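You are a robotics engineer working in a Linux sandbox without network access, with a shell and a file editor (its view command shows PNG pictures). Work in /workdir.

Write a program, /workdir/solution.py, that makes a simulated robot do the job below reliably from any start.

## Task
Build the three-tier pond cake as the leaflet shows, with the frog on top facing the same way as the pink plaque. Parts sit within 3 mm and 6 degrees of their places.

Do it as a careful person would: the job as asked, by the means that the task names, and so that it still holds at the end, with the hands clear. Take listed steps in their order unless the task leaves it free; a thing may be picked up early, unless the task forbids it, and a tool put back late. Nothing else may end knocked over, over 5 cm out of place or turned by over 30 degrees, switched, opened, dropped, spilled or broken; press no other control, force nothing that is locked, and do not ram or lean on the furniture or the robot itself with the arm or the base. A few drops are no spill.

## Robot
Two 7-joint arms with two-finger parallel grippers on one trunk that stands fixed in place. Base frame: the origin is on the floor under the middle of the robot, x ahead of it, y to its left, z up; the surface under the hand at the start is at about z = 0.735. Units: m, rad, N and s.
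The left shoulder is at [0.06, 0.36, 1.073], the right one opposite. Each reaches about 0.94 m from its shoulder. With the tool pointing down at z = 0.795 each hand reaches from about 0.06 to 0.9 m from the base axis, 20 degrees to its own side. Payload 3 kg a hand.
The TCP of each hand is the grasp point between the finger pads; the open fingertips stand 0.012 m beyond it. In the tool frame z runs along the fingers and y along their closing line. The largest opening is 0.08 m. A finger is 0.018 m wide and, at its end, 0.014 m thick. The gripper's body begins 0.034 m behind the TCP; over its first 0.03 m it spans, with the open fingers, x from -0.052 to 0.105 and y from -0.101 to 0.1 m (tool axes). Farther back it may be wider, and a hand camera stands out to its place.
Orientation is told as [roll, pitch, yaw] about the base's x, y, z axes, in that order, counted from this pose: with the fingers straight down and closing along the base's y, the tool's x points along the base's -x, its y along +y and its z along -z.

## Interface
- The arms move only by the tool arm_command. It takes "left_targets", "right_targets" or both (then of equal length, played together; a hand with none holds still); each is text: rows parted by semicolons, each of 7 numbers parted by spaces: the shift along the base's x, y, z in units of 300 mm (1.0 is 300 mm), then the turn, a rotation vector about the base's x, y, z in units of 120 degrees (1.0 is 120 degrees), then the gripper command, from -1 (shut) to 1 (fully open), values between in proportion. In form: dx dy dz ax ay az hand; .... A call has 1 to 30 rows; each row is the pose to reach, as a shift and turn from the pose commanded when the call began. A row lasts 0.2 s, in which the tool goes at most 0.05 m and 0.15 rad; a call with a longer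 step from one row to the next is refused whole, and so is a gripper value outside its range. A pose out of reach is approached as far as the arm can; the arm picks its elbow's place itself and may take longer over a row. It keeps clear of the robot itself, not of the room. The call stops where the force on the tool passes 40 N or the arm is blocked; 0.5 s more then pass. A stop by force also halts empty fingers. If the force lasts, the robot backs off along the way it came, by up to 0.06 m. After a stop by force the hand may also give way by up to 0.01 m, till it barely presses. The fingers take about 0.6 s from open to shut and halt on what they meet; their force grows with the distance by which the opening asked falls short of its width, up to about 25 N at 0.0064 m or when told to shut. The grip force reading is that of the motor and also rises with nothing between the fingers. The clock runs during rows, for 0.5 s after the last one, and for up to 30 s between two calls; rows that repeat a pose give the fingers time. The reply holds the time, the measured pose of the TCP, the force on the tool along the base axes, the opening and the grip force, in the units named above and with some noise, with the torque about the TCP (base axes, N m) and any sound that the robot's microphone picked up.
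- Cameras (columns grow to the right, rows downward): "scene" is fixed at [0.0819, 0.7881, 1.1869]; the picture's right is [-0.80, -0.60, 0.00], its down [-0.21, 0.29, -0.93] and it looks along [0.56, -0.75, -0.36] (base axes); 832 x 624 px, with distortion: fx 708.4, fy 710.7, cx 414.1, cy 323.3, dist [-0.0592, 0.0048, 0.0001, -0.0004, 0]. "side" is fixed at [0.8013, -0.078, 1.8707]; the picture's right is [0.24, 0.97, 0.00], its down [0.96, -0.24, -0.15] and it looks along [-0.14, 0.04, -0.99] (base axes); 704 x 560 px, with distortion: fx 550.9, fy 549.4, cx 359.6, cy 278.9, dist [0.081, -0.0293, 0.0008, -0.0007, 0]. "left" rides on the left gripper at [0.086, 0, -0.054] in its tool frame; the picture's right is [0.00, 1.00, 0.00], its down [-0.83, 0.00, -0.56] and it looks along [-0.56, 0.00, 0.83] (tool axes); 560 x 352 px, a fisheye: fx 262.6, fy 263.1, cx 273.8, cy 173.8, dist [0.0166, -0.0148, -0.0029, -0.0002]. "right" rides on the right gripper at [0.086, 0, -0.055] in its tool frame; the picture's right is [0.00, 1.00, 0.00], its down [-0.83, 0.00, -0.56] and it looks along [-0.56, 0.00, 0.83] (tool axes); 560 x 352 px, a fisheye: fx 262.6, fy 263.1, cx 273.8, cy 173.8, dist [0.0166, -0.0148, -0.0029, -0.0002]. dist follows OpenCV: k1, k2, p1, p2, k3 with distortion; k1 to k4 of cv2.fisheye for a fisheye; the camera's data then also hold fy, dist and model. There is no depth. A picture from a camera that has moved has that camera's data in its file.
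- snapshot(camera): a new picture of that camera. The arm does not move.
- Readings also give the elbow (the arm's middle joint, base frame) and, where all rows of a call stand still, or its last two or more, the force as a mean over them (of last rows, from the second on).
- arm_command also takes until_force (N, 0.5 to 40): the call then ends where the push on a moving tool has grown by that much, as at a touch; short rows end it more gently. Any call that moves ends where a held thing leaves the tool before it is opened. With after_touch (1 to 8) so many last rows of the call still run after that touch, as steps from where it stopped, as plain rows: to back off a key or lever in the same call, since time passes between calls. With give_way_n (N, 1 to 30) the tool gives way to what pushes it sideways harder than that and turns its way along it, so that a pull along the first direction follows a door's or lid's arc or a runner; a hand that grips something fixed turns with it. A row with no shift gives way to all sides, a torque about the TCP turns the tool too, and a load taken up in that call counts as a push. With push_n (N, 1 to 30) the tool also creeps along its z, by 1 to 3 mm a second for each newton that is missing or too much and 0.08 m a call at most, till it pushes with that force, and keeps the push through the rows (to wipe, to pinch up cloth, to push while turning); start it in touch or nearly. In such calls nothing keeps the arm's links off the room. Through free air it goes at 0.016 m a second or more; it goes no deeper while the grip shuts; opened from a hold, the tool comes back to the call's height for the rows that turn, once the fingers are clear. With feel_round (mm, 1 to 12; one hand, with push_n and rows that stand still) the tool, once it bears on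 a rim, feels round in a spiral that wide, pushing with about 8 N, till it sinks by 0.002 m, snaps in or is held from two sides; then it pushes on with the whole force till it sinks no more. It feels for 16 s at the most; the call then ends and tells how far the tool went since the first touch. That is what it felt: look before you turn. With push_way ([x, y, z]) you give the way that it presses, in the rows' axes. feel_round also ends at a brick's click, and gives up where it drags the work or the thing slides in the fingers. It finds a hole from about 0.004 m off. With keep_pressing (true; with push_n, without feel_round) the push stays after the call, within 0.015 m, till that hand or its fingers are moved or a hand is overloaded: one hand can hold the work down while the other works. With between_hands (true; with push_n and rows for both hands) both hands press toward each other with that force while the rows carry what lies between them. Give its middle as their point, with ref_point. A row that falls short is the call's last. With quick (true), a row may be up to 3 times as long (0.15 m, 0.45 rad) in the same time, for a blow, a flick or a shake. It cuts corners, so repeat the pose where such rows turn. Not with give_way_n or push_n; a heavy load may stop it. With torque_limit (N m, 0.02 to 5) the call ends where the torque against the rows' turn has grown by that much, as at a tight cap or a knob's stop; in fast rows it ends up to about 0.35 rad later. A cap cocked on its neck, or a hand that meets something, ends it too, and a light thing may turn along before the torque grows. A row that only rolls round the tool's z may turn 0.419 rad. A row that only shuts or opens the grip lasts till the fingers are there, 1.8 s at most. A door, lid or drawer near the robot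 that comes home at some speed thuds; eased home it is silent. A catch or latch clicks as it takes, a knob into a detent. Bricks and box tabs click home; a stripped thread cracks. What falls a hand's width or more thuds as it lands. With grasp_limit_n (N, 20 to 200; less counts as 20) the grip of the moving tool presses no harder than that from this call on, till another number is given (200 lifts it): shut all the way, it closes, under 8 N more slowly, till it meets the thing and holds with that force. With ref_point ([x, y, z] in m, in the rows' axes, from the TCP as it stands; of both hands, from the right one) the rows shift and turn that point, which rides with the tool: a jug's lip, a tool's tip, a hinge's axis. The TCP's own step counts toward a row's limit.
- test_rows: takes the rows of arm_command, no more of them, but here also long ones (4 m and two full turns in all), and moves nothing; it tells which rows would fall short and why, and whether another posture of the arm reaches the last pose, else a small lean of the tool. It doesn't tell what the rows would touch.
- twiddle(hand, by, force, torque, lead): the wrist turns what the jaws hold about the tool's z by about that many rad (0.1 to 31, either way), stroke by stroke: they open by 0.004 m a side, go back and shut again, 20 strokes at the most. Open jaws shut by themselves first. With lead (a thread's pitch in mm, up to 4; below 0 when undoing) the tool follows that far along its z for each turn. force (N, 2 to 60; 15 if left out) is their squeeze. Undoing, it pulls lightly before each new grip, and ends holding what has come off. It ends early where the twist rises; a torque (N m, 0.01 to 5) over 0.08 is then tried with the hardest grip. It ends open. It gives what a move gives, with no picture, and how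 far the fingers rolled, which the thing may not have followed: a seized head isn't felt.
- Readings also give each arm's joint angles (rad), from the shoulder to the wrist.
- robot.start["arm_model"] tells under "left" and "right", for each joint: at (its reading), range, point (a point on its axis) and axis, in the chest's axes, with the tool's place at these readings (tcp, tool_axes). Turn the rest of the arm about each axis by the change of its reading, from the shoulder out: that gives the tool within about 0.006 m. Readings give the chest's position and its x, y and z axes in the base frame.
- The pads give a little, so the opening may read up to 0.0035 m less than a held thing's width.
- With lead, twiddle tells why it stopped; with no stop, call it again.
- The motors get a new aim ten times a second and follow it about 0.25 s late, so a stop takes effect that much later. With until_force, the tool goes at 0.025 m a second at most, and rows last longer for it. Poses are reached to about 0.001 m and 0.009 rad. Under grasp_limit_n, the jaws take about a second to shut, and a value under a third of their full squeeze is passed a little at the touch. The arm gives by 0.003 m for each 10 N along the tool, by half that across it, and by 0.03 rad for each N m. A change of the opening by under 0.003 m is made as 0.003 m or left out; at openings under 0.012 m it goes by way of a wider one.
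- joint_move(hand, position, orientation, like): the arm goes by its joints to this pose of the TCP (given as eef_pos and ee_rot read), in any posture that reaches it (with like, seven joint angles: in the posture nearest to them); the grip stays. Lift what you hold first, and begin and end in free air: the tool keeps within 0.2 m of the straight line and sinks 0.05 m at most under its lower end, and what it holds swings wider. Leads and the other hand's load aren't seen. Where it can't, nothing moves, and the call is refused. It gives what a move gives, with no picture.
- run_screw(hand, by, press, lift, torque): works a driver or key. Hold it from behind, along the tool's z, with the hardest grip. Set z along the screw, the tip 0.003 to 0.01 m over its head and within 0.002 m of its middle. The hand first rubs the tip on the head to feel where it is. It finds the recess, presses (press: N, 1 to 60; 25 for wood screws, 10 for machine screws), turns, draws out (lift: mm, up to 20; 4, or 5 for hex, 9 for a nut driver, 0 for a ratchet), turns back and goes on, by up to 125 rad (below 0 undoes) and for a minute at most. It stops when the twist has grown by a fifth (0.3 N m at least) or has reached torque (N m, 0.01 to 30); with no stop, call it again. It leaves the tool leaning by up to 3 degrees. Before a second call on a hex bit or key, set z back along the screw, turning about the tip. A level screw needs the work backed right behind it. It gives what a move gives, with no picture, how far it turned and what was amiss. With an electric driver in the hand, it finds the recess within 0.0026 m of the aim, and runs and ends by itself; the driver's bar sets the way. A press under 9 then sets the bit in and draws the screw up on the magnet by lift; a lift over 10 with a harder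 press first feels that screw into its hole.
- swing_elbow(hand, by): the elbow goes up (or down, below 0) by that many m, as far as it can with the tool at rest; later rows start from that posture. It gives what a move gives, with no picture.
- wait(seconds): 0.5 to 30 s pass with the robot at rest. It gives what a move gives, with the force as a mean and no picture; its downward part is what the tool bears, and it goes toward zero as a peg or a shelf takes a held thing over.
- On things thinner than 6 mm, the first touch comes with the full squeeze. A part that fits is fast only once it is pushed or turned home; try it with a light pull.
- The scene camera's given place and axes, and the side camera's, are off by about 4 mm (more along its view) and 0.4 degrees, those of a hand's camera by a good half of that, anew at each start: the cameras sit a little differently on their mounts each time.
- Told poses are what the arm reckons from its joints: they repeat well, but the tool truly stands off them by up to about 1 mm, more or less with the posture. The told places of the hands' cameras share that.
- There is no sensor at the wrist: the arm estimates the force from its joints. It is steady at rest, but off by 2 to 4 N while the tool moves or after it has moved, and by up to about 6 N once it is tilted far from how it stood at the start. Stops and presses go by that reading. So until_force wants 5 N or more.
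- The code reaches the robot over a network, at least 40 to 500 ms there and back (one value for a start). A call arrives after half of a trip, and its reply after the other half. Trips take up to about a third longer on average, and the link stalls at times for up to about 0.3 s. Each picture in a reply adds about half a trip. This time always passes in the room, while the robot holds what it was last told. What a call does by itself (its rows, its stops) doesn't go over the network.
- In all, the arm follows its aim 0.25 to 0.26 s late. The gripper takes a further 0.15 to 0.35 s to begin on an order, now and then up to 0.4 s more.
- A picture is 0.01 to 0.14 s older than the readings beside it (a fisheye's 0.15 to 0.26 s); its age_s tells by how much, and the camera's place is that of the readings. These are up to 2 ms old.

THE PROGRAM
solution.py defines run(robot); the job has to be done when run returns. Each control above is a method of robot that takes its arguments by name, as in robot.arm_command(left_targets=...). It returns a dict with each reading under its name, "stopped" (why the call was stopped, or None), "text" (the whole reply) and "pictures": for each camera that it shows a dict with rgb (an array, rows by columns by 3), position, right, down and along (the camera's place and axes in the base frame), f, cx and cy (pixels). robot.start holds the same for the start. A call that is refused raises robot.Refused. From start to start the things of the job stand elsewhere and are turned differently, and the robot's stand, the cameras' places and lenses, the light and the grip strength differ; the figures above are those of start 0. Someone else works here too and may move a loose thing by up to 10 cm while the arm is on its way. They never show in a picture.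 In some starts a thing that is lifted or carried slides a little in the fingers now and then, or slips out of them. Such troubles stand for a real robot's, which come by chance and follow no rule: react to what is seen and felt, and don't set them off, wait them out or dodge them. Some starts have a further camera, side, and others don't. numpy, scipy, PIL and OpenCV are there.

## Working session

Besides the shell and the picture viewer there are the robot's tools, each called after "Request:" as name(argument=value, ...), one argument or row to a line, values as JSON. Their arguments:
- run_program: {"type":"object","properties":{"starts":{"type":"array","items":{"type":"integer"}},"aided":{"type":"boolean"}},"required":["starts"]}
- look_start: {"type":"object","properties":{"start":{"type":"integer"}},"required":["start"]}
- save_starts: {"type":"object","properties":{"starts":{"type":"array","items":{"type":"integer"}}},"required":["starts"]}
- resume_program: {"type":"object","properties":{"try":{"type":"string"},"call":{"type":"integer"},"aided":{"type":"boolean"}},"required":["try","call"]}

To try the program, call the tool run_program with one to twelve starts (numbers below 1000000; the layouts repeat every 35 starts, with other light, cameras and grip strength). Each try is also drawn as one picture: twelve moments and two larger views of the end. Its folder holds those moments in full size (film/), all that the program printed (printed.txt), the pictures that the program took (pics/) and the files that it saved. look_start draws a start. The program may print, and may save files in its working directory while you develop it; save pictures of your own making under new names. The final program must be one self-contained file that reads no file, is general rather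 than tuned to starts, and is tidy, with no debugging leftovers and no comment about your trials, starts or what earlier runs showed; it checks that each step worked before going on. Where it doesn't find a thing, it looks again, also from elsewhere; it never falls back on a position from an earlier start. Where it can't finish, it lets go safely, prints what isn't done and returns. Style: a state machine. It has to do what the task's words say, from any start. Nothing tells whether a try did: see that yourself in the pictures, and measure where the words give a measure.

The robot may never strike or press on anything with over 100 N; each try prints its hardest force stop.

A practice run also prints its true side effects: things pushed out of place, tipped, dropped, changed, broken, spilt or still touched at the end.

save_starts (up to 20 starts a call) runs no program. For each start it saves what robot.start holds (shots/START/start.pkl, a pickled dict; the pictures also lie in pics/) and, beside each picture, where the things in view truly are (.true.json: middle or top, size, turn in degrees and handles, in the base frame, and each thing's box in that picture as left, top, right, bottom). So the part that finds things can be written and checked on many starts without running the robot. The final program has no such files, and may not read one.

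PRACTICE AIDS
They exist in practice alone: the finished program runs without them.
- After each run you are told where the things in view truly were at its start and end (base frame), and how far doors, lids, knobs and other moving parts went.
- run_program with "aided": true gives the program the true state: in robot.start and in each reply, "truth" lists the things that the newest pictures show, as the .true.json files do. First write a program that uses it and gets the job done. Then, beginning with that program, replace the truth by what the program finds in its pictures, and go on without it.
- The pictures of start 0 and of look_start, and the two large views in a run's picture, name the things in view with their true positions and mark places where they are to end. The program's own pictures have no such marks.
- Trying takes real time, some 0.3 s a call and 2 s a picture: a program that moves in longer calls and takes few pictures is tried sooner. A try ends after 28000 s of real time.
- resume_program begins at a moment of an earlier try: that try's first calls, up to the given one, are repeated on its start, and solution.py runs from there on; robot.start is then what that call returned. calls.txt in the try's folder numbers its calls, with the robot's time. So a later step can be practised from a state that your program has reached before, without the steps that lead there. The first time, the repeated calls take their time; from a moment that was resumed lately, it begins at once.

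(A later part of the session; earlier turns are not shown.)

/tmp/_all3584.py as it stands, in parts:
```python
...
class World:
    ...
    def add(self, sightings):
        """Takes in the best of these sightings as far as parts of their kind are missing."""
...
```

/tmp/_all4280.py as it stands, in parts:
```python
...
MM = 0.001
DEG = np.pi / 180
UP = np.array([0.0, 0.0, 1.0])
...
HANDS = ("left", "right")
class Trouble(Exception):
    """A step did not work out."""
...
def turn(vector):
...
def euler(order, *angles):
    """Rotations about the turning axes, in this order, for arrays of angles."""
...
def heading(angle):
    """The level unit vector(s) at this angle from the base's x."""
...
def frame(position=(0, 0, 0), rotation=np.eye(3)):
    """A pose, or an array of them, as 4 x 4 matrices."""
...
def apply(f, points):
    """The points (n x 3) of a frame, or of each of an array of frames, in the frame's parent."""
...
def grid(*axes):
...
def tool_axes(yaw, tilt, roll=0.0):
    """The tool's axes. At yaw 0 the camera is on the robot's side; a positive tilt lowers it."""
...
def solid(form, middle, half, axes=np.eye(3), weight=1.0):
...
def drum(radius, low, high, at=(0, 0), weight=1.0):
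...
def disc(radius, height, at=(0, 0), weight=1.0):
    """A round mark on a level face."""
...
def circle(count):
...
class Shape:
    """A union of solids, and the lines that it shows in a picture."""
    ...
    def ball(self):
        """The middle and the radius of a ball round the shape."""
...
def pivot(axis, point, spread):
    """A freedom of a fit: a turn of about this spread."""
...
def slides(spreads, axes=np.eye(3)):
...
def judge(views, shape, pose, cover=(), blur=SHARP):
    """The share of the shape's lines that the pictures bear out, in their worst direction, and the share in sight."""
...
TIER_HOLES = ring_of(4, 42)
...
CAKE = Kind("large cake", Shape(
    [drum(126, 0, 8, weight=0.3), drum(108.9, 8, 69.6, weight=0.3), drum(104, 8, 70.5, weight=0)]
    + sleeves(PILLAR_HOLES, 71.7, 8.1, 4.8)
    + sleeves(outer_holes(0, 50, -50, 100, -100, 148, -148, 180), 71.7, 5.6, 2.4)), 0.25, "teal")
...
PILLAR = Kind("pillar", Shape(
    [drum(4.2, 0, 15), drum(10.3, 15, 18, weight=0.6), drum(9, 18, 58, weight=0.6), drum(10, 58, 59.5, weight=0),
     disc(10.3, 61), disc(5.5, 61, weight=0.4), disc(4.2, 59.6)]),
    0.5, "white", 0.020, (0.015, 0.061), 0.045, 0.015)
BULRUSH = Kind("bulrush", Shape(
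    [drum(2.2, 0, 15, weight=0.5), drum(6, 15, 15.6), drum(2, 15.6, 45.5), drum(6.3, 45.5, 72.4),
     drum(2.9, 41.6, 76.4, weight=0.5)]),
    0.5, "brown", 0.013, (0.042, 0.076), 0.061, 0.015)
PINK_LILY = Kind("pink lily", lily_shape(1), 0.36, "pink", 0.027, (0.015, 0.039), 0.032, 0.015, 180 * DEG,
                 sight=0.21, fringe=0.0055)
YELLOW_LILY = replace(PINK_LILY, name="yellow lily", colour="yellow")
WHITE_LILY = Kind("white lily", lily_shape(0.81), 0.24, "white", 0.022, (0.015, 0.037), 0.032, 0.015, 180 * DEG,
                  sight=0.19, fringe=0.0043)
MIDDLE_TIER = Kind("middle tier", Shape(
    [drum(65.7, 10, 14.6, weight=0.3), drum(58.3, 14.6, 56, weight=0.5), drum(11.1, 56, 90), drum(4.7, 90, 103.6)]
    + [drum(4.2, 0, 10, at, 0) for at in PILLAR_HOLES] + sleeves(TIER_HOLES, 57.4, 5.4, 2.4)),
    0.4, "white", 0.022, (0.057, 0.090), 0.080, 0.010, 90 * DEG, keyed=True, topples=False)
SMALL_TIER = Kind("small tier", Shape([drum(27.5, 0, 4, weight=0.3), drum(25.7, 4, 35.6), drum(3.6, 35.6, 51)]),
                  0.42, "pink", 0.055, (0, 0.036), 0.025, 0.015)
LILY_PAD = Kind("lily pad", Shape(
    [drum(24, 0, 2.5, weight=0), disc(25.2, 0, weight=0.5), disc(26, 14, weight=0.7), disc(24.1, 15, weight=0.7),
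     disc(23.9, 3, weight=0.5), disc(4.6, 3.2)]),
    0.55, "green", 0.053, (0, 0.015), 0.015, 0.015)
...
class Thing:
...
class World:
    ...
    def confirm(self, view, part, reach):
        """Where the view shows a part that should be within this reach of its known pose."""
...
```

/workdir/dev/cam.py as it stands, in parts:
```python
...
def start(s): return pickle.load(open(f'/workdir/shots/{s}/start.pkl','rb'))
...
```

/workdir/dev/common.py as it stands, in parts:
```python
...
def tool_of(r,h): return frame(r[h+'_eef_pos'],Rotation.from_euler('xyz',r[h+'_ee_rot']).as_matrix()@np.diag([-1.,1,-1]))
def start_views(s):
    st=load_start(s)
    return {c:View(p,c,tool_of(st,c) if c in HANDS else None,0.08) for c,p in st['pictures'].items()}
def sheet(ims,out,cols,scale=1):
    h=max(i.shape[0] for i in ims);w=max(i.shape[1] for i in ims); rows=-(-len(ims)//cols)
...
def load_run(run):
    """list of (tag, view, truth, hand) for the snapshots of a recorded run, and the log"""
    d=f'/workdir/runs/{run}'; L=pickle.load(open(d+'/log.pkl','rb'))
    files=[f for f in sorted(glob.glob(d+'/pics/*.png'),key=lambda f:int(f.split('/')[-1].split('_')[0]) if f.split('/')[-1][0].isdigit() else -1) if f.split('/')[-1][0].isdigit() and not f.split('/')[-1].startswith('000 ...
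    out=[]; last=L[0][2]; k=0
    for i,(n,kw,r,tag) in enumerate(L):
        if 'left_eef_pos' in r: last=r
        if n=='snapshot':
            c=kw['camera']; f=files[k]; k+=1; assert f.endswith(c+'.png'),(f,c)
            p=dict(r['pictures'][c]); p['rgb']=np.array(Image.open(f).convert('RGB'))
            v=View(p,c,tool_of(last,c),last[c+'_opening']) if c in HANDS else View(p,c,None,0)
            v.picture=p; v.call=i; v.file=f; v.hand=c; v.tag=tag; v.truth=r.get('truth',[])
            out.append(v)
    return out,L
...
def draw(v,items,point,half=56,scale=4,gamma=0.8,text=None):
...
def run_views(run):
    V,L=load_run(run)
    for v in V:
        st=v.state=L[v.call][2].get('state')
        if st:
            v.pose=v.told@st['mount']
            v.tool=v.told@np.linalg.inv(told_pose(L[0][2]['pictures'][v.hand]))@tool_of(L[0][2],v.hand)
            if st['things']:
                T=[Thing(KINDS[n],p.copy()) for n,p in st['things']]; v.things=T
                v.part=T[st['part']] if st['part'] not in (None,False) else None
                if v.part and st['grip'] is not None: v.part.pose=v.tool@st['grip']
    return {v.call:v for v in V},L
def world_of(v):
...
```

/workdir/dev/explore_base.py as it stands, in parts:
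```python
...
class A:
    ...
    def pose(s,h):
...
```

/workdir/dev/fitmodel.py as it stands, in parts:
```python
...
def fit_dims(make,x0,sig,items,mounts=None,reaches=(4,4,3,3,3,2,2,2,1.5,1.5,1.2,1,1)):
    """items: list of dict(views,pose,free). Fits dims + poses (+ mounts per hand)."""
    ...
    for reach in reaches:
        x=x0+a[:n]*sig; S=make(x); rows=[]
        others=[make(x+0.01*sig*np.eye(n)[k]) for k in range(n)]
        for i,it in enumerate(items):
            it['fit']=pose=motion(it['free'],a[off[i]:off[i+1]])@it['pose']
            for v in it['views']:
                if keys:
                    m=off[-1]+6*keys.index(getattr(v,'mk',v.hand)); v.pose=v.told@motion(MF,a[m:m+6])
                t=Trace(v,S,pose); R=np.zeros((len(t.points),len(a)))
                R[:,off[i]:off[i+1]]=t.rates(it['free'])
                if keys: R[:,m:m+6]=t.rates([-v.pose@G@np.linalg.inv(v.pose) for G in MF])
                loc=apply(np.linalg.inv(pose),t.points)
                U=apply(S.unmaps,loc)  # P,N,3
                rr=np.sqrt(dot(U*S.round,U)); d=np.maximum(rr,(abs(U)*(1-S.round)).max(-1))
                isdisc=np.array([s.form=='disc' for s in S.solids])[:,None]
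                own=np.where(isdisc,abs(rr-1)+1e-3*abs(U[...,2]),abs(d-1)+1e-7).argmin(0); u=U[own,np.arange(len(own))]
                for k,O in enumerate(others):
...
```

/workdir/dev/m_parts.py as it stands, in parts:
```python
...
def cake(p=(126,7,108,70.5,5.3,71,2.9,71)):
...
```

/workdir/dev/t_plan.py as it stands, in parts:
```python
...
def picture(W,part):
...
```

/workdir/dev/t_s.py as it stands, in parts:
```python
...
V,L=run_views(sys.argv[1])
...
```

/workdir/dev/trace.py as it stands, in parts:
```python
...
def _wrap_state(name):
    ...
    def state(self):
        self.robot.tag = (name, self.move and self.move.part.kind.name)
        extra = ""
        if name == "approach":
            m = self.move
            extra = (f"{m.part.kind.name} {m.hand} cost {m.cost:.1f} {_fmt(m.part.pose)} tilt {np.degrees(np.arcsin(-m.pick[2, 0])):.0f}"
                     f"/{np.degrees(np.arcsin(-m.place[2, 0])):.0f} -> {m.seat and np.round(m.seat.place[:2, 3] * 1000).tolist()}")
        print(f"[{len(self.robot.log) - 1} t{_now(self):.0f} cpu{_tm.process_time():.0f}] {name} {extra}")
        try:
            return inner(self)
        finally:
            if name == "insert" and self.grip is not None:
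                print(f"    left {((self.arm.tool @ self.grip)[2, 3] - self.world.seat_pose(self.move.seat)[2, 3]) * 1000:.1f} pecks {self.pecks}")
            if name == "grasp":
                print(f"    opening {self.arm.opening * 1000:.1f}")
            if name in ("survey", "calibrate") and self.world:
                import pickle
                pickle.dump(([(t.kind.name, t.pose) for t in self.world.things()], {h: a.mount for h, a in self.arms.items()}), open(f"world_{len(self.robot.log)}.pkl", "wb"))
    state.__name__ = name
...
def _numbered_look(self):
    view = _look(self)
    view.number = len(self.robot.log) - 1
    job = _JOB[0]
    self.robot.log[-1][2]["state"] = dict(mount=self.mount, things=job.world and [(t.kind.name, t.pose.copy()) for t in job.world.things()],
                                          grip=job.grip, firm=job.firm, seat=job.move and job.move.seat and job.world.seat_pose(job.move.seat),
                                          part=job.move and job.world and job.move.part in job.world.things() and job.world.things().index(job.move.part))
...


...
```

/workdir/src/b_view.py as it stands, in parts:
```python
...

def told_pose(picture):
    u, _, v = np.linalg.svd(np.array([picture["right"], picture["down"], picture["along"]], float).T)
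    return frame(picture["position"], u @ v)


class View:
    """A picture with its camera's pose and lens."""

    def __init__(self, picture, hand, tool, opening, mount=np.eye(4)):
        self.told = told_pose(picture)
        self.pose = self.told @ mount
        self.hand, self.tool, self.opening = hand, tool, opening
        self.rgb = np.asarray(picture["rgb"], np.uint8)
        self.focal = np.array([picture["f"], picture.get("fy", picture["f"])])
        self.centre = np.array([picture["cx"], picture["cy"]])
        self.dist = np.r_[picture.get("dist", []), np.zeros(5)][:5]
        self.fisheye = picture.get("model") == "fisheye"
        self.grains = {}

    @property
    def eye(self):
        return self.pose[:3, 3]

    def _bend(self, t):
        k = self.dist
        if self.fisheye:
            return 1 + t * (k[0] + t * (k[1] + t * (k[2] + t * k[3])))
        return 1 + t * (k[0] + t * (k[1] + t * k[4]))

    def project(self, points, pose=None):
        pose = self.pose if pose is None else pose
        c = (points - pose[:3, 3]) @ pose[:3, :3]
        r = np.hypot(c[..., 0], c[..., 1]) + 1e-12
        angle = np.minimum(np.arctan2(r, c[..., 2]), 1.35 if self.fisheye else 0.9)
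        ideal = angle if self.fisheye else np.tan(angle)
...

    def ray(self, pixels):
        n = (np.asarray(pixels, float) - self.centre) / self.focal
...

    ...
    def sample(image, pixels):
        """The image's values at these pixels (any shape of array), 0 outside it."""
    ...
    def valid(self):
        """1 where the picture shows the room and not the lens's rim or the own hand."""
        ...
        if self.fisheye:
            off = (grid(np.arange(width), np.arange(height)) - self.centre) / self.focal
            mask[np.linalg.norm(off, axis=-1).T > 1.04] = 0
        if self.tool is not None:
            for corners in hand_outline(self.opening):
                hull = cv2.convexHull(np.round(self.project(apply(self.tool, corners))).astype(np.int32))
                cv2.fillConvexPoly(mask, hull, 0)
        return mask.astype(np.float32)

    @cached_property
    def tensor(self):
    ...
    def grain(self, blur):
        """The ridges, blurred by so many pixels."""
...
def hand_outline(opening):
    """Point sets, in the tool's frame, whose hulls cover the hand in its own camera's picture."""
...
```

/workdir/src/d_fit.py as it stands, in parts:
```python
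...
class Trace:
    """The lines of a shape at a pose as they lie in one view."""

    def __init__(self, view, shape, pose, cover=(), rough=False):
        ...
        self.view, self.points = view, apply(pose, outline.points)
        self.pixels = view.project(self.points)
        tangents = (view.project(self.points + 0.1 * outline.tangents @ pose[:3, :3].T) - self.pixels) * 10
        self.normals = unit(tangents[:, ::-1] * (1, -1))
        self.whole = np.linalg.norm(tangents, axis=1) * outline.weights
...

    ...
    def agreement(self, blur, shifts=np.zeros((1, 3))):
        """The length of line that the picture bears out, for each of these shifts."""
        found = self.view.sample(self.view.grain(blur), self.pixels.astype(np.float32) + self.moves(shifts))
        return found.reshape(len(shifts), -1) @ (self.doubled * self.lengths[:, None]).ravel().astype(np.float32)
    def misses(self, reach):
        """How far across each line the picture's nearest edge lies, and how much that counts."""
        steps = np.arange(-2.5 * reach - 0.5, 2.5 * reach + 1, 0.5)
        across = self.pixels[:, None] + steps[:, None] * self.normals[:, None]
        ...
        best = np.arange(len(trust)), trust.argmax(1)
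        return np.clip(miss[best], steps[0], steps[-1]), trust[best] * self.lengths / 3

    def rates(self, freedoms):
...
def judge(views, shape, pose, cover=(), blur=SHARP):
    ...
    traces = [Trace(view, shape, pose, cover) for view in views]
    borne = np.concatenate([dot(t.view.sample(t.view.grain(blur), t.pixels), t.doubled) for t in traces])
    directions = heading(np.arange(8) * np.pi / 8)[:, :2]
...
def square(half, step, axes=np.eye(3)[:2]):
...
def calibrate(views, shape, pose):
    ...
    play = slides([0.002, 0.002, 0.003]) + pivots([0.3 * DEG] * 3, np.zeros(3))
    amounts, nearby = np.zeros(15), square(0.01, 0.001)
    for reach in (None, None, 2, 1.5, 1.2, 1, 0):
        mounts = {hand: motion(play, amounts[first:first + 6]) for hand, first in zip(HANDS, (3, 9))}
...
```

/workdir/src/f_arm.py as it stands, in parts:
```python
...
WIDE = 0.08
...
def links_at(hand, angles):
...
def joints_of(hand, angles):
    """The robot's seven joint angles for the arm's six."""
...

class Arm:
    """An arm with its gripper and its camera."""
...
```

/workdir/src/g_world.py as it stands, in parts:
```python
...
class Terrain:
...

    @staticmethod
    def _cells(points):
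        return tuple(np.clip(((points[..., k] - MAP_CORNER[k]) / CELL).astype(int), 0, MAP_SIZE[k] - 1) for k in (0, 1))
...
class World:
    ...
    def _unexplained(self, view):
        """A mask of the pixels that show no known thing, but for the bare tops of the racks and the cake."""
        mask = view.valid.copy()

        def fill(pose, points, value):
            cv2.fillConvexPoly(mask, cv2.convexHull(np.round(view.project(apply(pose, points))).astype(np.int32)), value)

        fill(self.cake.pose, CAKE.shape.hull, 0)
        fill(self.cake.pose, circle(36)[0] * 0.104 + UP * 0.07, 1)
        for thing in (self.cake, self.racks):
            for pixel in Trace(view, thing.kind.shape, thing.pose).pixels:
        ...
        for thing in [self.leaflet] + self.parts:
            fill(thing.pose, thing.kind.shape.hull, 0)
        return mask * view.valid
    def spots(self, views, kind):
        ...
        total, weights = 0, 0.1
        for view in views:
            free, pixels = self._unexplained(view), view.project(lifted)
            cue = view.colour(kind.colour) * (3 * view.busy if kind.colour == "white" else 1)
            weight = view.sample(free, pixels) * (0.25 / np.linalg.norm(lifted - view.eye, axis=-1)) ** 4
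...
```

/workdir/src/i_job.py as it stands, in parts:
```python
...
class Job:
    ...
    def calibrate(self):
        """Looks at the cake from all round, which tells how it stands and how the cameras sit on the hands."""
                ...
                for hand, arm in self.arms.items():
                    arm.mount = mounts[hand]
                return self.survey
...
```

```bash
cd /workdir; python - <<'E'
p='src/f_arm.py'; s=open(p).read()
a=s.index("class Arm:")
s=s[:a]+'''def way_between(first, last):
    """The shift and the rotation vector from one frame to another."""
    return last[:3, 3] - first[:3, 3], Rotation.from_matrix(last[:3, :3] @ first[:3, :3].T).as_rotvec()


class Arm:
    """An arm with its gripper and its camera. Its rows count from its aim, the pose last commanded."""

    def __init__(self, robot, hand):
        self.robot, self.hand = robot, hand
        self._read(robot.start)
        self.aim, self.asked = self.tool, WIDE
        self.camera = np.linalg.inv(self.tool) @ told_pose(robot.start["pictures"][hand])

    def _read(self, reply):
        roll, pitch, yaw = reply[f"{self.hand}_ee_rot"]
        self.tool = frame(reply[f"{self.hand}_eef_pos"], tool_axes(yaw, -pitch, roll))
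        self.opening = reply[f"{self.hand}_opening"]
        self.stopped = reply.get("stopped")
        self.still = True

    def at(self, tool, shift, angle):
        way = way_between(self.tool, tool)
        return np.linalg.norm(way[0]) < shift and np.linalg.norm(way[1]) < angle

    def _rows(self, tool, step=0.04, rest=1, **options):
        """Moves straight to the tool frame; False where the robot stopped on the way."""
        shift, vector = way_between(self.aim, tool)
        count = min(int(max(np.linalg.norm(shift) / step, np.linalg.norm(vector) / 0.12)) + 1, 30 - rest)
        way, jaws = np.r_[shift / 0.3, vector / (120 * DEG)], np.clip(self.asked / 0.04 - 1, -1, 1)
        rows = (np.r_[way * min(k / count, 1), jaws] for k in range(1, count + rest + 1))
        text = ";".join(" ".join(f"{number:.5f}" for number in row) for row in rows)
        self._read(self.robot.arm_command(**{f"{self.hand}_targets": text}, **options))
        share = np.clip((self.tool - self.aim)[:3, 3] @ shift / (shift @ shift + 1e-12), 0, 1) if self.stopped else 1
        aim = frame(self.aim[:3, 3] + share * shift, turn(share * vector) @ self.aim[:3, :3])
        self.aim = aim if self.at(aim, 3 * MM, 0.03) else self.tool
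        return not self.stopped

    def _check(self, tool):
        if self.stopped or not self.at(tool, 0.008, 0.06):
            raise Trouble(f"the {self.hand} arm did not get there: {self.stopped or 'it fell short'}")

    def go(self, tool, step=0.04):
        """Moves straight through free air."""
        if not self.at(tool, 0.001, 0.01):
            self._rows(tool, step)
            self._check(tool)

    def swing(self, first, last):
        """Moves its joints evenly from the first angles to the last, in pieces that the robot accepts."""
        tools = links_at(self.hand, np.linspace(first, last, 15)).tool
        path = tools[:, :3, 3]
        if self.at(tools[-1], 0.002, 0.02):
            return
        if min(path[0, 2], path[-1, 2]) - path[:, 2].min() < 0.03 and abs(path - np.linspace(path[0], path[-1], 15)).max() < 0.12:
            try:
                return self.jump(last)
            except self.robot.Refused:
                if abs(last - first).max() < 0.4:
                    raise
        self.swing(first, (first + last) / 2)
        self.swing((first + last) / 2, last)

    def jump(self, angles):
        """Moves through free air by its joints."""
        tool = links_at(self.hand, angles).tool
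        orientation = Rotation.from_matrix(tool[:3, :3] @ tool_axes(0, 0)).as_euler("xyz")
        self._read(self.robot.joint_move(hand=self.hand, position=tool[:3, 3].tolist(), orientation=orientation.tolist(),
                                         like=joints_of(self.hand, angles)))
        self.aim, self.still = tool if self.at(tool, 3 * MM, 0.03) else self.tool, False
        self._check(tool)

    def settle(self, tool):
        """Moves straight to the tool frame as exactly as it can."""
        if not self.at(tool, 0.5 * MM, 0.008) and self._rows(tool, 0.02) and not self.at(tool, 1.2 * MM, 0.015):
            self.aim = self.tool
            self._rows(tool)
        self._check(tool)

    def feel_to(self, tool, force, step):
        """Moves gently toward the tool frame; False where it met something first."""
        return self._rows(tool, step, rest=0, until_force=force)

    def set_jaws(self, opening):
        self.asked = opening
        self._rows(self.aim, rest=2, grasp_limit_n=20)

    def look(self):
        if not self.still:
            self._read(self.robot.wait(seconds=0.5))
        return View(self.robot.snapshot(camera=self.hand)["pictures"][self.hand], self)
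'''
s=s.replace('''def way_between''','''def told_pose(picture):
    u, _, v = np.linalg.svd(np.array([picture["right"], picture["down"], picture["along"]], float).T)
    return frame(picture["position"], u @ v)


def way_between''')
open(p,'w').write(s)

p='src/b_view.py'; s=open(p).read()
a=s.index("def told_pose"); b=s.index("    def ray(")
s=s[:a]+'''class View:
    """A picture of an arm's camera, with that camera's pose and lens."""

    def __init__(self, picture, arm):
        self.hand, self.tool, self.opening = arm.hand, arm.tool, arm.opening
        self.pose = arm.tool @ arm.camera
        self.rgb = np.asarray(picture["rgb"], np.uint8)
        self.focal = np.array([picture["f"], picture["fy"]])
        self.centre = np.array([picture["cx"], picture["cy"]])
        self.bend = np.r_[picture["dist"][3::-1], 1]
        self.grains = {}

    @property
    def eye(self):
        return self.pose[:3, 3]

    def project(self, points):
        c = (points - self.eye) @ self.pose[:3, :3]
        r = np.hypot(c[..., 0], c[..., 1]) + 1e-12
        angle = np.minimum(np.arctan2(r, c[..., 2]), 1.35)
        return c[..., :2] * (angle * np.polyval(self.bend, angle ** 2) / r)[..., None] * self.focal + self.centre

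'''+s[s.index("    @staticmethod\n    def sample"):]
s=s.replace('''        if self.fisheye:
            off = (grid(np.arange(width), np.arange(height)) - self.centre) / self.focal
            mask[np.linalg.norm(off, axis=-1).T > 1.04] = 0
        if self.tool is not None:
            for corners in hand_outline(self.opening):
                hull = cv2.convexHull(np.round(self.project(apply(self.tool, corners))).astype(np.int32))
                cv2.fillConvexPoly(mask, hull, 0)
        return mask.astype(np.float32)
''','''        off = (grid(np.arange(width), np.arange(height)) - self.centre) / self.focal
        mask[np.linalg.norm(off, axis=-1).T > 1.04] = 0
        for corners in hand_outline(self.opening):
            self.fill(mask, apply(self.tool, corners), 0)
        return mask.astype(np.float32)

    def fill(self, mask, points, value):
        cv2.fillConvexPoly(mask, cv2.convexHull(np.round(self.project(points)).astype(np.int32)), value)
''')
open(p,'w').write(s)

p='src/g_world.py'; s=open(p).read()
s=s.replace('''        mask = view.valid.copy()

        def fill(pose, points, value):
            cv2.fillConvexPoly(mask, cv2.convexHull(np.round(view.project(apply(pose, points))).astype(np.int32)), value)

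        fill(self.cake.pose, CAKE.shape.hull, 0)
        fill(self.cake.pose, circle(36)[0] * 0.104 + UP * 0.07, 1)
''','''        mask = view.valid.copy()
        view.fill(mask, apply(self.cake.pose, CAKE.shape.hull), 0)
        view.fill(mask, apply(self.cake.pose, circle(36)[0] * 0.104 + UP * 0.07), 1)
''').replace("            fill(thing.pose, thing.kind.shape.hull, 0)","            view.fill(mask, apply(thing.pose, thing.kind.shape.hull), 0)")
open(p,'w').write(s)

p='src/d_fit.py'; s=open(p).read()
s=s.replace('''        self.pixels = view.project(self.points)
''','''        self.pixels = view.project(self.points)
        self.zoom = np.clip(round(0.33 / np.linalg.norm(eye - shape.ball[0])) / 2, 1, 3)
''')
s=s.replace('''    """The lines of a shape at a pose as they lie in one view."""''','''    """The lines of a shape at a pose as they lie in one view. From close by, all margins in pixels are wider."""''')
s=s.replace("found = self.view.sample(self.view.grain(blur), self.pixels","found = self.view.sample(self.view.grain(blur * self.zoom), self.pixels")
s=s.replace('''        steps = np.arange(-2.5 * reach - 0.5''','''        reach = reach * self.zoom
        steps = np.arange(-2.5 * reach - 0.5''')
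s=s.replace("trust[best] * self.lengths / 3\n","trust[best] * self.lengths / (3 * self.zoom ** 2)\n")
s=s.replace("t.view.sample(t.view.grain(blur), t.pixels)","t.view.sample(t.view.grain(blur * t.zoom), t.pixels)")
s=s.replace('''    amounts, nearby = np.zeros(15), square(0.01, 0.001)
''','''    amounts, nearby, told = np.zeros(15), square(0.01, 0.001), [view.pose for view in views]
''').replace('''        for view in views:
            view.pose = view.told @ mounts[view.hand]
''','''        for view, camera in zip(views, told):
            view.pose = camera @ mounts[view.hand]
''')
open(p,'w').write(s)
p='src/i_job.py'; s=open(p).read()
s=s.replace("arm.mount = mounts[hand]","arm.camera = arm.camera @ mounts[hand]")
open(p,'w').write(s)

p='dev/trace.py'; s=open(p).read()
s=s.replace("{h: a.mount for h, a in self.arms.items()}","{h: a.camera for h, a in self.arms.items()}").replace("dict(mount=self.mount, things","dict(camera=self.camera, things")
open(p,'w').write(s)
p='dev/common.py'; s=open(p).read()
s=s.replace('''def start_views(s):
    st=load_start(s)
    return {c:View(p,c,tool_of(st,c) if c in HANDS else None,0.08) for c,p in st['pictures'].items()}
''','''from types import SimpleNamespace as NS
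def fake_view(p,hand,tool,opening,camera):
    v=View(p,NS(hand=hand,tool=tool,opening=opening,camera=camera)); v.told=v.pose; return v
def told_camera(st,h): return np.linalg.inv(tool_of(st,h))@told_pose(st['pictures'][h])
def start_views(s):
    st=load_start(s)
    return {c:fake_view(st['pictures'][c],c,tool_of(st,c),0.08,told_camera(st,c)) for c in HANDS}
''')
s=s.replace("            v=View(p,c,tool_of(last,c),last[c+'_opening']) if c in HANDS else View(p,c,None,0)\n","            if c not in HANDS: continue\n            v=fake_view(p,c,tool_of(last,c),last[c+'_opening'],told_camera(L[0][2],c))\n")
s=s.replace('''    V,L=load_run(run)
    for v in V:
        st=v.state''','''    V,L=load_run(run); M=None
    if 'mount' in L[V[-1].call][2].get('state',{}):
        c=L[V[-1].call][2]['state']['things'][0][1]; M=calibrate([v for v in V if v.tag[0]=='calibrate'],CAKE.shape,c)[1]
    for v in V:
        st=v.state''')
s=s.replace('''            v.pose=v.told@st['mount']
            v.tool=v.told@np.linalg.inv(told_pose(L[0][2]['pictures'][v.hand]))@tool_of(L[0][2],v.hand)
''','''            v.pose=v.told@M[v.hand] if M else v.tool@st['camera']
''')
open(p,'w').write(s)
E
grep -n "\.ray(\|on_level\|\.told\|\.mount" src/*.py; cd dev; export OPENBLAS_NUM_THREADS=1; python t_s.py 015_start0 | cut -c1-100
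```

```text
3:ori 6:ori 10:cal 13:cal 16:cal 20:cal 23:cal 26:cal 29:sur 32:sur 35:sur 38:sur 41:sur 45:sur 48:s
```

```bash
cd /workdir/dev; export OPENBLAS_NUM_THREADS=1; sed -i 's/t=Trace(v,S,pose); R=/t=Trace(v,S,pose,it.get("cover",{}).get(v.call,())); R=/' fitmodel.py; cat > m2.py <<'E'
from fitmodel import *
np.set_printoptions(precision=1,suppress=True,linewidth=200)
R={}
def items(runs,kinds,near=0.19,where=None):
    out=[]
    for run in runs:
        if run not in R: R[run]=run_views(run)[0]
        mine=[]
        for v in R[run].values():
            if not v.state or not v.state['things'] or v.tag[0] in('orient','calibrate'): continue
            for t in v.things:
                if t.kind not in kinds or (t is v.part and v.state['grip'] is not None) or np.linalg.norm(v.eye-t.middle)>near or not t.upright: continue
                seated=t.pose[2,3]>0.76
                if where is not None and seated!=where: continue
                cover=[o for o in v.things if o is not t]
                if judge([v],t.kind.shape,t.pose,cover).shown<0.55 or np.linalg.norm(v.project(t.middle)-v.centre)>170: continue
                it=next((it for it in mine if np.linalg.norm(it['pose'][:3,3]-t.pose[:3,3])<0.008),None)
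                if not it: it=dict(views=[],cover={},pose=t.pose,kind=t.kind,run=run,free=slides([1.5*MM,1.5*MM,(0.5 if seated else 0.05)*MM])+[pivot(UP,t.middle,3*DEG)]); mine.append(it)
                if v.tag[0] in('grasp','verify') and t is v.part: it['pose']=t.pose
                it['views'].append(v); it['cover'][v.call]=cover
        out+=mine
    return out
def show(its,S,n=9,half=70,sc=3,out='tmp.png'):
    al=[(np.linalg.norm(v.eye-Thing(it['kind'],it['fit']).middle),v,it) for it in its for v in it['views']]; al.sort(key=lambda x:x[0])
    al=al[:max(n,len(al)//2)]; al=[al[k] for k in np.unique(np.linspace(0,len(al)-1,n).astype(int))]
    sheet([draw(v,[(S,it['fit'])],Thing(it['kind'],it['fit']).middle,half,sc,text=f"{v.call} q{judge([v],S,it['fit'],it['cover'][v.call]).quality:.2f}") for d,v,it in al],out,3)
def go(runs,kinds,make,x0,sig=0.7,**k):
    its=items(runs,kinds,**k); x,S=fit_dims(make,x0,sig,its,reaches=(2.5,2.5,2,2,1.5,1.5,1,1,1))
    q=[judge([v],S,it['fit'],it['cover'][v.call]).quality for it in its for v in it['views']]
    print(kinds[0].name,len(its),len(q),'q %.2f min %.2f'%(np.mean(q),np.min(q)),'\n',np.array(x0,float),'\n',x,'dz seated',np.array([(it['fit']-it['pose'])[2,3]*1000 for it in its if it['pose'][2,3]>0.76]))
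    return its,S
def pillar(p):
    rp,hp,rc,hc,r,h,rt,ht,r1,r2,h2=p
    return Shape([drum(rp,0,hp),drum(rc,hp,hc,weight=0.6),drum(r,hc,h,weight=0.6),drum(rt,h,ht-1.5,weight=0),disc(rt,ht),disc(rt,h,weight=0.5),disc(r1,ht,weight=0.4),disc(r2,h2)])
def small(p):
    rb,hb,r,h,rp,hp=p
    return Shape([drum(rb,0,hb,weight=0.15),drum(r,hb,h),drum(rp,h,hp)])
def pad(p):
    return Shape([drum(24, 0, 2.5, weight=0), disc(p[0], p[1], weight=0.5), disc(p[2], p[3], weight=0.7), disc(p[4], p[5], weight=0.7),disc(p[6], p[7], weight=0.5), disc(p[8], p[9])])
def middle(p):
    rb,z0,z1,r,z2,rp,z3,rq,z4,zs,ro,ri,zi=p
    return Shape([drum(rb,z0,z1,weight=0.3),drum(r,z1,z2,weight=0.5),drum(rp,z2,z3),drum(rq,z3,z4)]+[m for at in TIER_HOLES for m in (disc(ro,zs,at),disc(ri,zi,at,0.5))])
def rush(p):
    rp,rd,zd,rs,rh,z0,z1,re,e0,e1=p
    return Shape([drum(rp,0,15,weight=0.5),drum(rd,zd-0.6,zd),drum(rs,zd,z0),drum(rh,z0,z1),drum(re,e0,e1,weight=0.5)])
def lily(p):
    rb,z0,z1,s,dz,l,w=p
    petals = [solid("egg", (*(radius * s/10 * heading(angle))[:2], 22+(height-22)*s/10+dz),(l, w, 1.1), euler("ZY", angle, -rise * DEG))
              for count, first, radius, height, rise in ((10, 0, 11.4, 26.3, 32), (8, 0, 8.2, 28.8, 54), (6, 17, 4.6, 29.4, 73))
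              for angle in (first + np.arange(count) * 360 / count) * DEG]
    return Shape([drum(2.25, 0, z0), drum(rb, z0, z1, weight=0.7),solid("egg", (0, 0, 22+7.4*s/10+dz), np.array([3.3, 3.3, 2.3]) * s/10)] + petals)
if __name__=='__main__':
    runs=sys.argv[2:]; w=sys.argv[1]
    if 'p' in w: show(*go(runs,[PILLAR],pillar,(4.2,15,10,18,9,58,10,61,5.5,4.2,59.6)),out='tmp_p.png',half=75,n=6)
    if 's' in w: show(*go(runs,[SMALL_TIER],small,(27.5,4,25.5,34,4,49.5)),out='tmp_s.png',half=110,sc=2,n=6)
    if 'd' in w: show(*go(runs,[LILY_PAD],pad,(25.2,0,26,14,24.1,15,23.9,3,4.6,3.2)),out='tmp_d.png',half=110,sc=2,n=6)
    if 'm' in w: show(*go(runs,[MIDDLE_TIER],middle,(65.7,10,14.6,58.3,56,11.1,90,4.7,103.6,57.4,5.4,2.4,56.4)),out='tmp_m.png',half=150,sc=1,n=6)
    if 'b' in w: show(*go(runs,[BULRUSH],rush,(2.2,6,15.6,2,6.3,45.5,72.4,2.9,41.6,76.4)),out='tmp_b.png',half=75,n=6)
    if 'l' in w: show(*go(runs,[PINK_LILY,YELLOW_LILY],lily,(12.7,15,22,10,0,8.8,3.4)),out='tmp_l.png',half=56,sc=4,n=6)
    if 'w' in w: show(*go(runs,[WHITE_LILY],lily,(10.3,15,22,8.1,0.5,7.1,2.75)),out='tmp_w.png',half=45,sc=5,n=6)
E
python m2.py psdmblw 015_start0
```

```text
pillar 8 74 q 0.77 min 0.23 
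 [ 4.2 15.  10.  18.   9.  58.  10.  61.   5.5  4.2 59.6] 
 [ 4.9 15.2 10.5 17.1 10.3 59.3 10.6 59.3  5.3  4.2 58.7] dz seated [0.4 0.  0.6 1.1]
small tier 3 17 q 0.55 min 0.30 
 [27.5  4.  25.5 34.   4.  49.5] 
 [28.1  2.6 26.1 34.   3.6 49.5] dz seated [-0.6]
lily pad 2 6 q 0.98 min 0.85 
 [25.2  0.  26.  14.  24.1 15.  23.9  3.   4.6  3.2] 
 [25.  -0.2 26.1 14.2 24.  14.6 25.2  0.4  4.5  2.6] dz seated [-0.2]
middle tier 2 24 q 0.73 min 0.54 
 [ 65.7  10.   14.6  58.3  56.   11.1  90.    4.7 103.6  57.4   5.4   2.4  56.4] 
 [ 66.4  10.8  14.5  59.   54.   11.1  88.8   4.9 101.4  57.8   4.7   2.4  54.7] dz seated [0.1]
bulrush 6 21 q 0.98 min 0.72 
 [ 2.2  6.  15.6  2.   6.3 45.5 72.4  2.9 41.6 76.4] 
 [ 2.2  6.  15.4  1.9  6.3 45.6 72.2  3.  42.  76.4] dz seated [ 0.5  0.9 -0.3]
pink lily 10 37 q 0.53 min 0.31 
 [12.7 15.  22.  10.   0.   8.8  3.4] 
 [12.8 16.6 23.7  9.7  1.2  9.1  3.4] dz seated [-0.2  0.1  0.2 -0.5  0.3]
white lily 8 59 q 0.25 min -0.08 
 [10.3 15.  22.   8.1  0.5  7.1  2.8] 
 [10.4 16.4 23.2  8.1  1.1  6.8  2.7] dz seated [-0.8 -2.  -0.  -0.5]
```

View /workdir/pics/tmp_p.png

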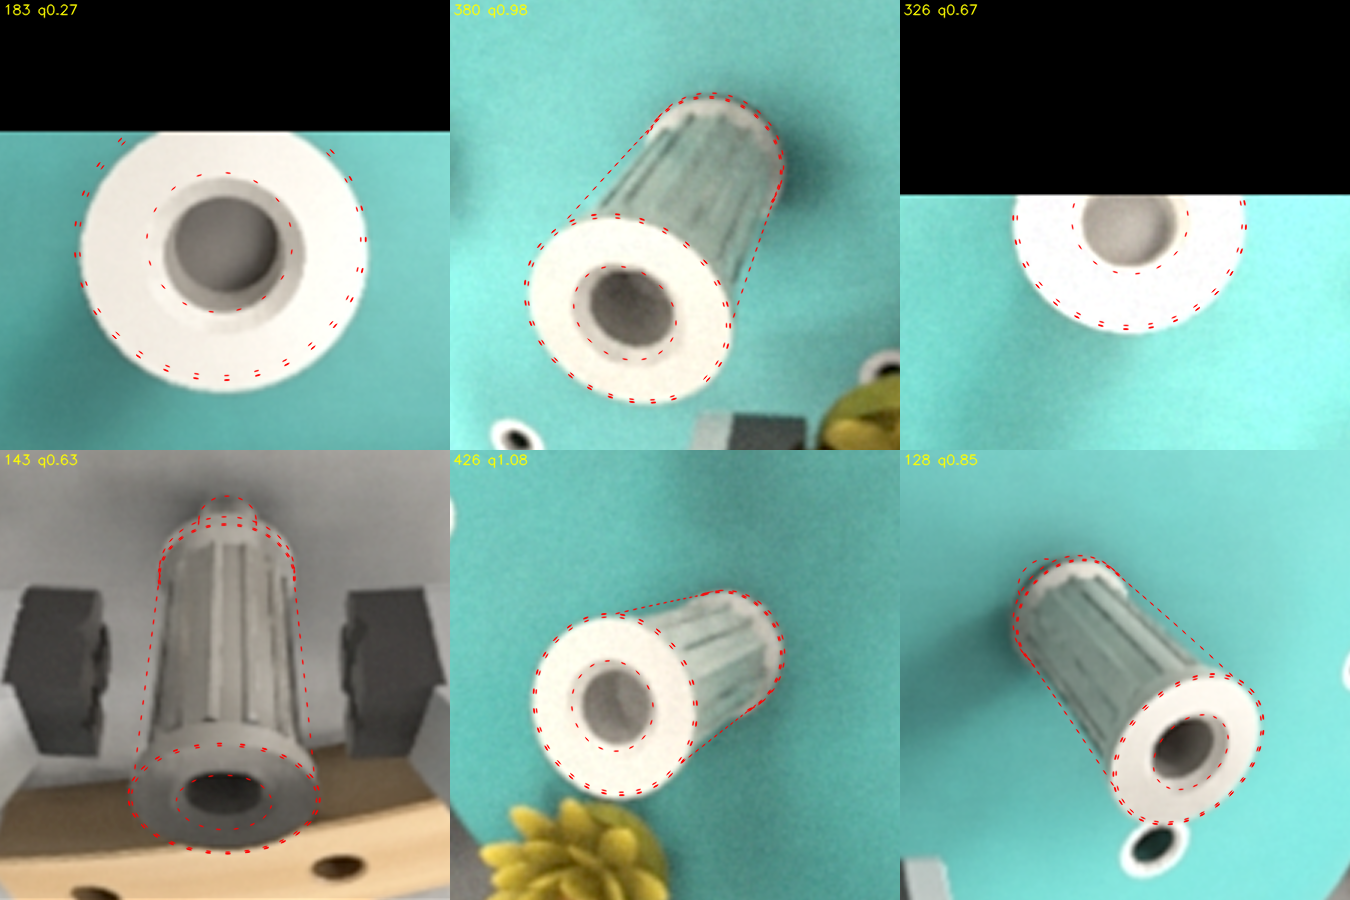

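View /workdir/pics/tmp_w.png

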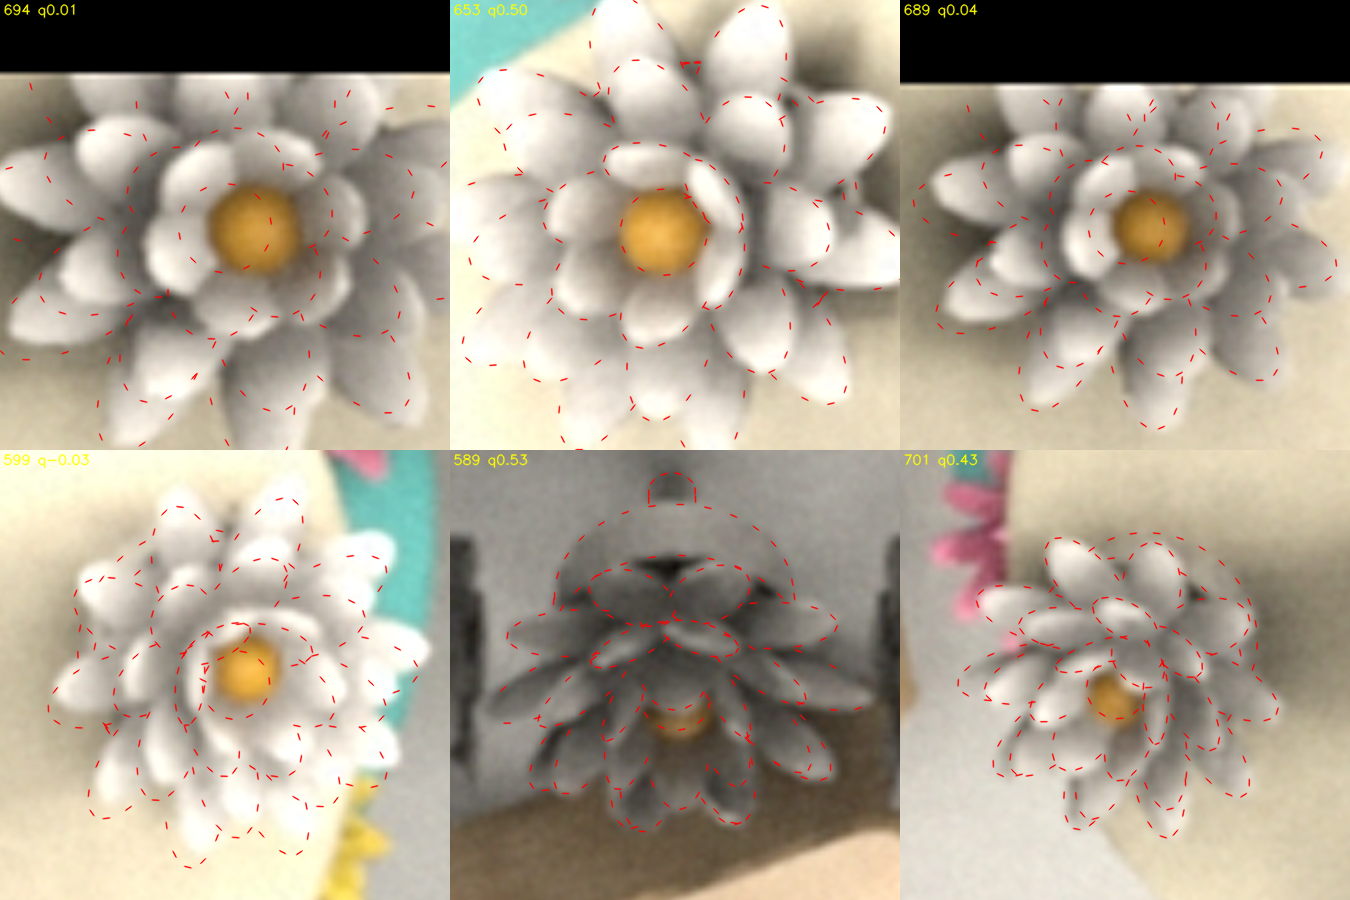

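```bash
cd /workdir/dev; export OPENBLAS_NUM_THREADS=1; python - <<'E'
from common import *
seen=set()
for s in range(3):
  for t in load_truth(s):
    if (t['name'],s) not in seen: seen.add((t['name'],s)); print(s,t['name'],t['size'],t['foot_top_z'],t['centre'][2])
E
ls ../runs/015_start0 | head -20; ls ../runs/015_start0/film | head -30
```

```text
0 large show cake [0.254, 0.254, 0.072] [0.735, 0.807] 0.771
0 cake pillar [0.02, 0.02, 0.061] [0.735, 0.796] 0.765
0 middle cake tier [0.134, 0.134, 0.105] [0.735, 0.84] 0.787
0 small cake tier [0.055, 0.055, 0.051] [0.735, 0.786] 0.76
0 lily pad [0.053, 0.053, 0.015] [0.735, 0.75] 0.742
0 sugar frog [0.032, 0.03, 0.039] [0.735, 0.774] 0.754
0 white sugar lily [0.022, 0.022, 0.037] [0.735, 0.772] 0.753
0 pink sugar lily [0.027, 0.027, 0.039] [0.735, 0.774] 0.755
0 yellow sugar lily [0.027, 0.027, 0.039] [0.735, 0.774] 0.755
1 large show cake [0.254, 0.254, 0.072] [0.735, 0.807] 0.771
1 cake pillar [0.02, 0.02, 0.061] [0.735, 0.796] 0.765
1 middle cake tier [0.134, 0.134, 0.105] [0.735, 0.84] 0.787
1 small cake tier [0.055, 0.055, 0.051] [0.735, 0.786] 0.76
1 lily pad [0.053, 0.053, 0.015] [0.735, 0.75] 0.742
1 sugar frog [0.032, 0.03, 0.039] [0.735, 0.774] 0.754
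1 white sugar lily [0.022, 0.022, 0.037] [0.735, 0.772] 0.753
1 pink sugar lily [0.027, 0.027, 0.039] [0.735, 0.774] 0.755
1 yellow sugar lily [0.027, 0.027, 0.039] [0.735, 0.774] 0.755
2 large show cake [0.254, 0.254, 0.072] [0.735, 0.807] 0.771
2 cake pillar [0.02, 0.02, 0.061] [0.735, 0.796] 0.765
2 middle cake tier [0.134, 0.134, 0.105] [0.735, 0.84] 0.787
2 small cake tier [0.055, 0.055, 0.051] [0.735, 0.786] 0.76
2 lily pad [0.053, 0.053, 0.015] [0.735, 0.75] 0.742
2 sugar frog [0.032, 0.03, 0.039] [0.735, 0.774] 0.754
2 white sugar lily [0.022, 0.022, 0.037] [0.735, 0.772] 0.753
2 pink sugar lily [0.027, 0.027, 0.039] [0.735, 0.774] 0.755
2 yellow sugar lily [0.027, 0.027, 0.039] [0.735, 0.774] 0.755
calls.txt
film
film.png
log.pkl
pics
printed.txt
solution.py
world_27.pkl
world_714.pkl
world_724.pkl
world_734.pkl
world_74.pkl
00_0s.png
01_34s.png
02_86s.png
03_127s.png
04_179s.png
05_275s.png
06_378s.png
07_576s.png
08_675s.png
09_791s.png
10_975s.png
11_1113s.png
```

```bash
cd /workdir/dev; export OPENBLAS_NUM_THREADS=1; python - <<'E'
s=open('m2.py').read()
s=s.replace("                seated=t.pose[2,3]>0.76\n","                seated=t.pose[2,3]>0.76\n                if not (t is v.part and v.tag[0] in('approach','grasp','verify') or t.kind in(MIDDLE_TIER,SMALL_TIER,LILY_PAD) and seated and v.tag[0] in('align','verify')): continue\n")
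s=s.replace("if v.tag[0] in('grasp','verify') and t is v.part: it['pose']=t.pose","if v.tag[0] in('grasp','verify') and t is v.part: it['pose']=world_of(v).confirm(v,t,0.004).pose")
open('m2.py','w').write(s)
E
sed -i 's/(4.2,15,10,18,9,58,10,61,5.5,4.2,59.6)),/(4,15,10,18,8.7,57.5,10,60.3,5.5,4.2,59),0.4),/' m2.py; python m2.py psdmblw 015_start0; python - <<'E'
from common import *
sheet([np.array(Image.open('/workdir/pics/tmp_%s.png'%k))[:450] for k in 'psl'],'tmp.png',1)
E
```

```text
pillar 8 12 q 1.00 min 0.80 
 [ 4.  15.  10.  18.   8.7 57.5 10.  60.3  5.5  4.2 59. ] 
 [ 4.7 15.3 10.6 16.   9.4 56.6 10.5 59.5  5.7  4.3 58.2] dz seated [ 0.3  0.1  0.3 -0.5]
small tier 3 17 q 0.51 min 0.29 
 [27.5  4.  25.5 34.   4.  49.5] 
 [27.4  2.6 26.2 33.9  3.7 49.2] dz seated [-0.7]
lily pad 2 6 q 0.96 min 0.81 
 [25.2  0.  26.  14.  24.1 15.  23.9  3.   4.6  3.2] 
 [25.1 -0.5 26.1 13.9 24.  14.3 22.8  4.2  4.5  2.3] dz seated [-0.1]
middle tier 2 24 q 0.73 min 0.54 
 [ 65.7  10.   14.6  58.3  56.   11.1  90.    4.7 103.6  57.4   5.4   2.4  56.4] 
 [ 66.4  10.8  14.6  59.   54.   11.1  88.8   4.9 101.4  57.6   4.4   2.4  54.6] dz seated [0.1]
bulrush 6 9 q 1.00 min 0.79 
 [ 2.2  6.  15.6  2.   6.3 45.5 72.4  2.9 41.6 76.4] 
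 [ 2.2  6.  15.4  1.9  6.3 45.6 72.5  2.9 41.8 76.4] dz seated [ 0.1  0.  -0. ]
pink lily 10 15 q 0.61 min 0.47 
 [12.7 15.  22.  10.   0.   8.8  3.4] 
 [12.7 16.6 23.6  9.7  1.2  8.9  3.4] dz seated [ 0.2 -0.2  0.7  0.2  0.4]
white lily 8 12 q 0.45 min 0.26 
 [10.3 15.  22.   8.1  0.5  7.1  2.8] 
 [10.2 15.7 22.9  8.3  0.8  6.7  2.6] dz seated [-0.  -0.2 -0.7 -0.7]
```

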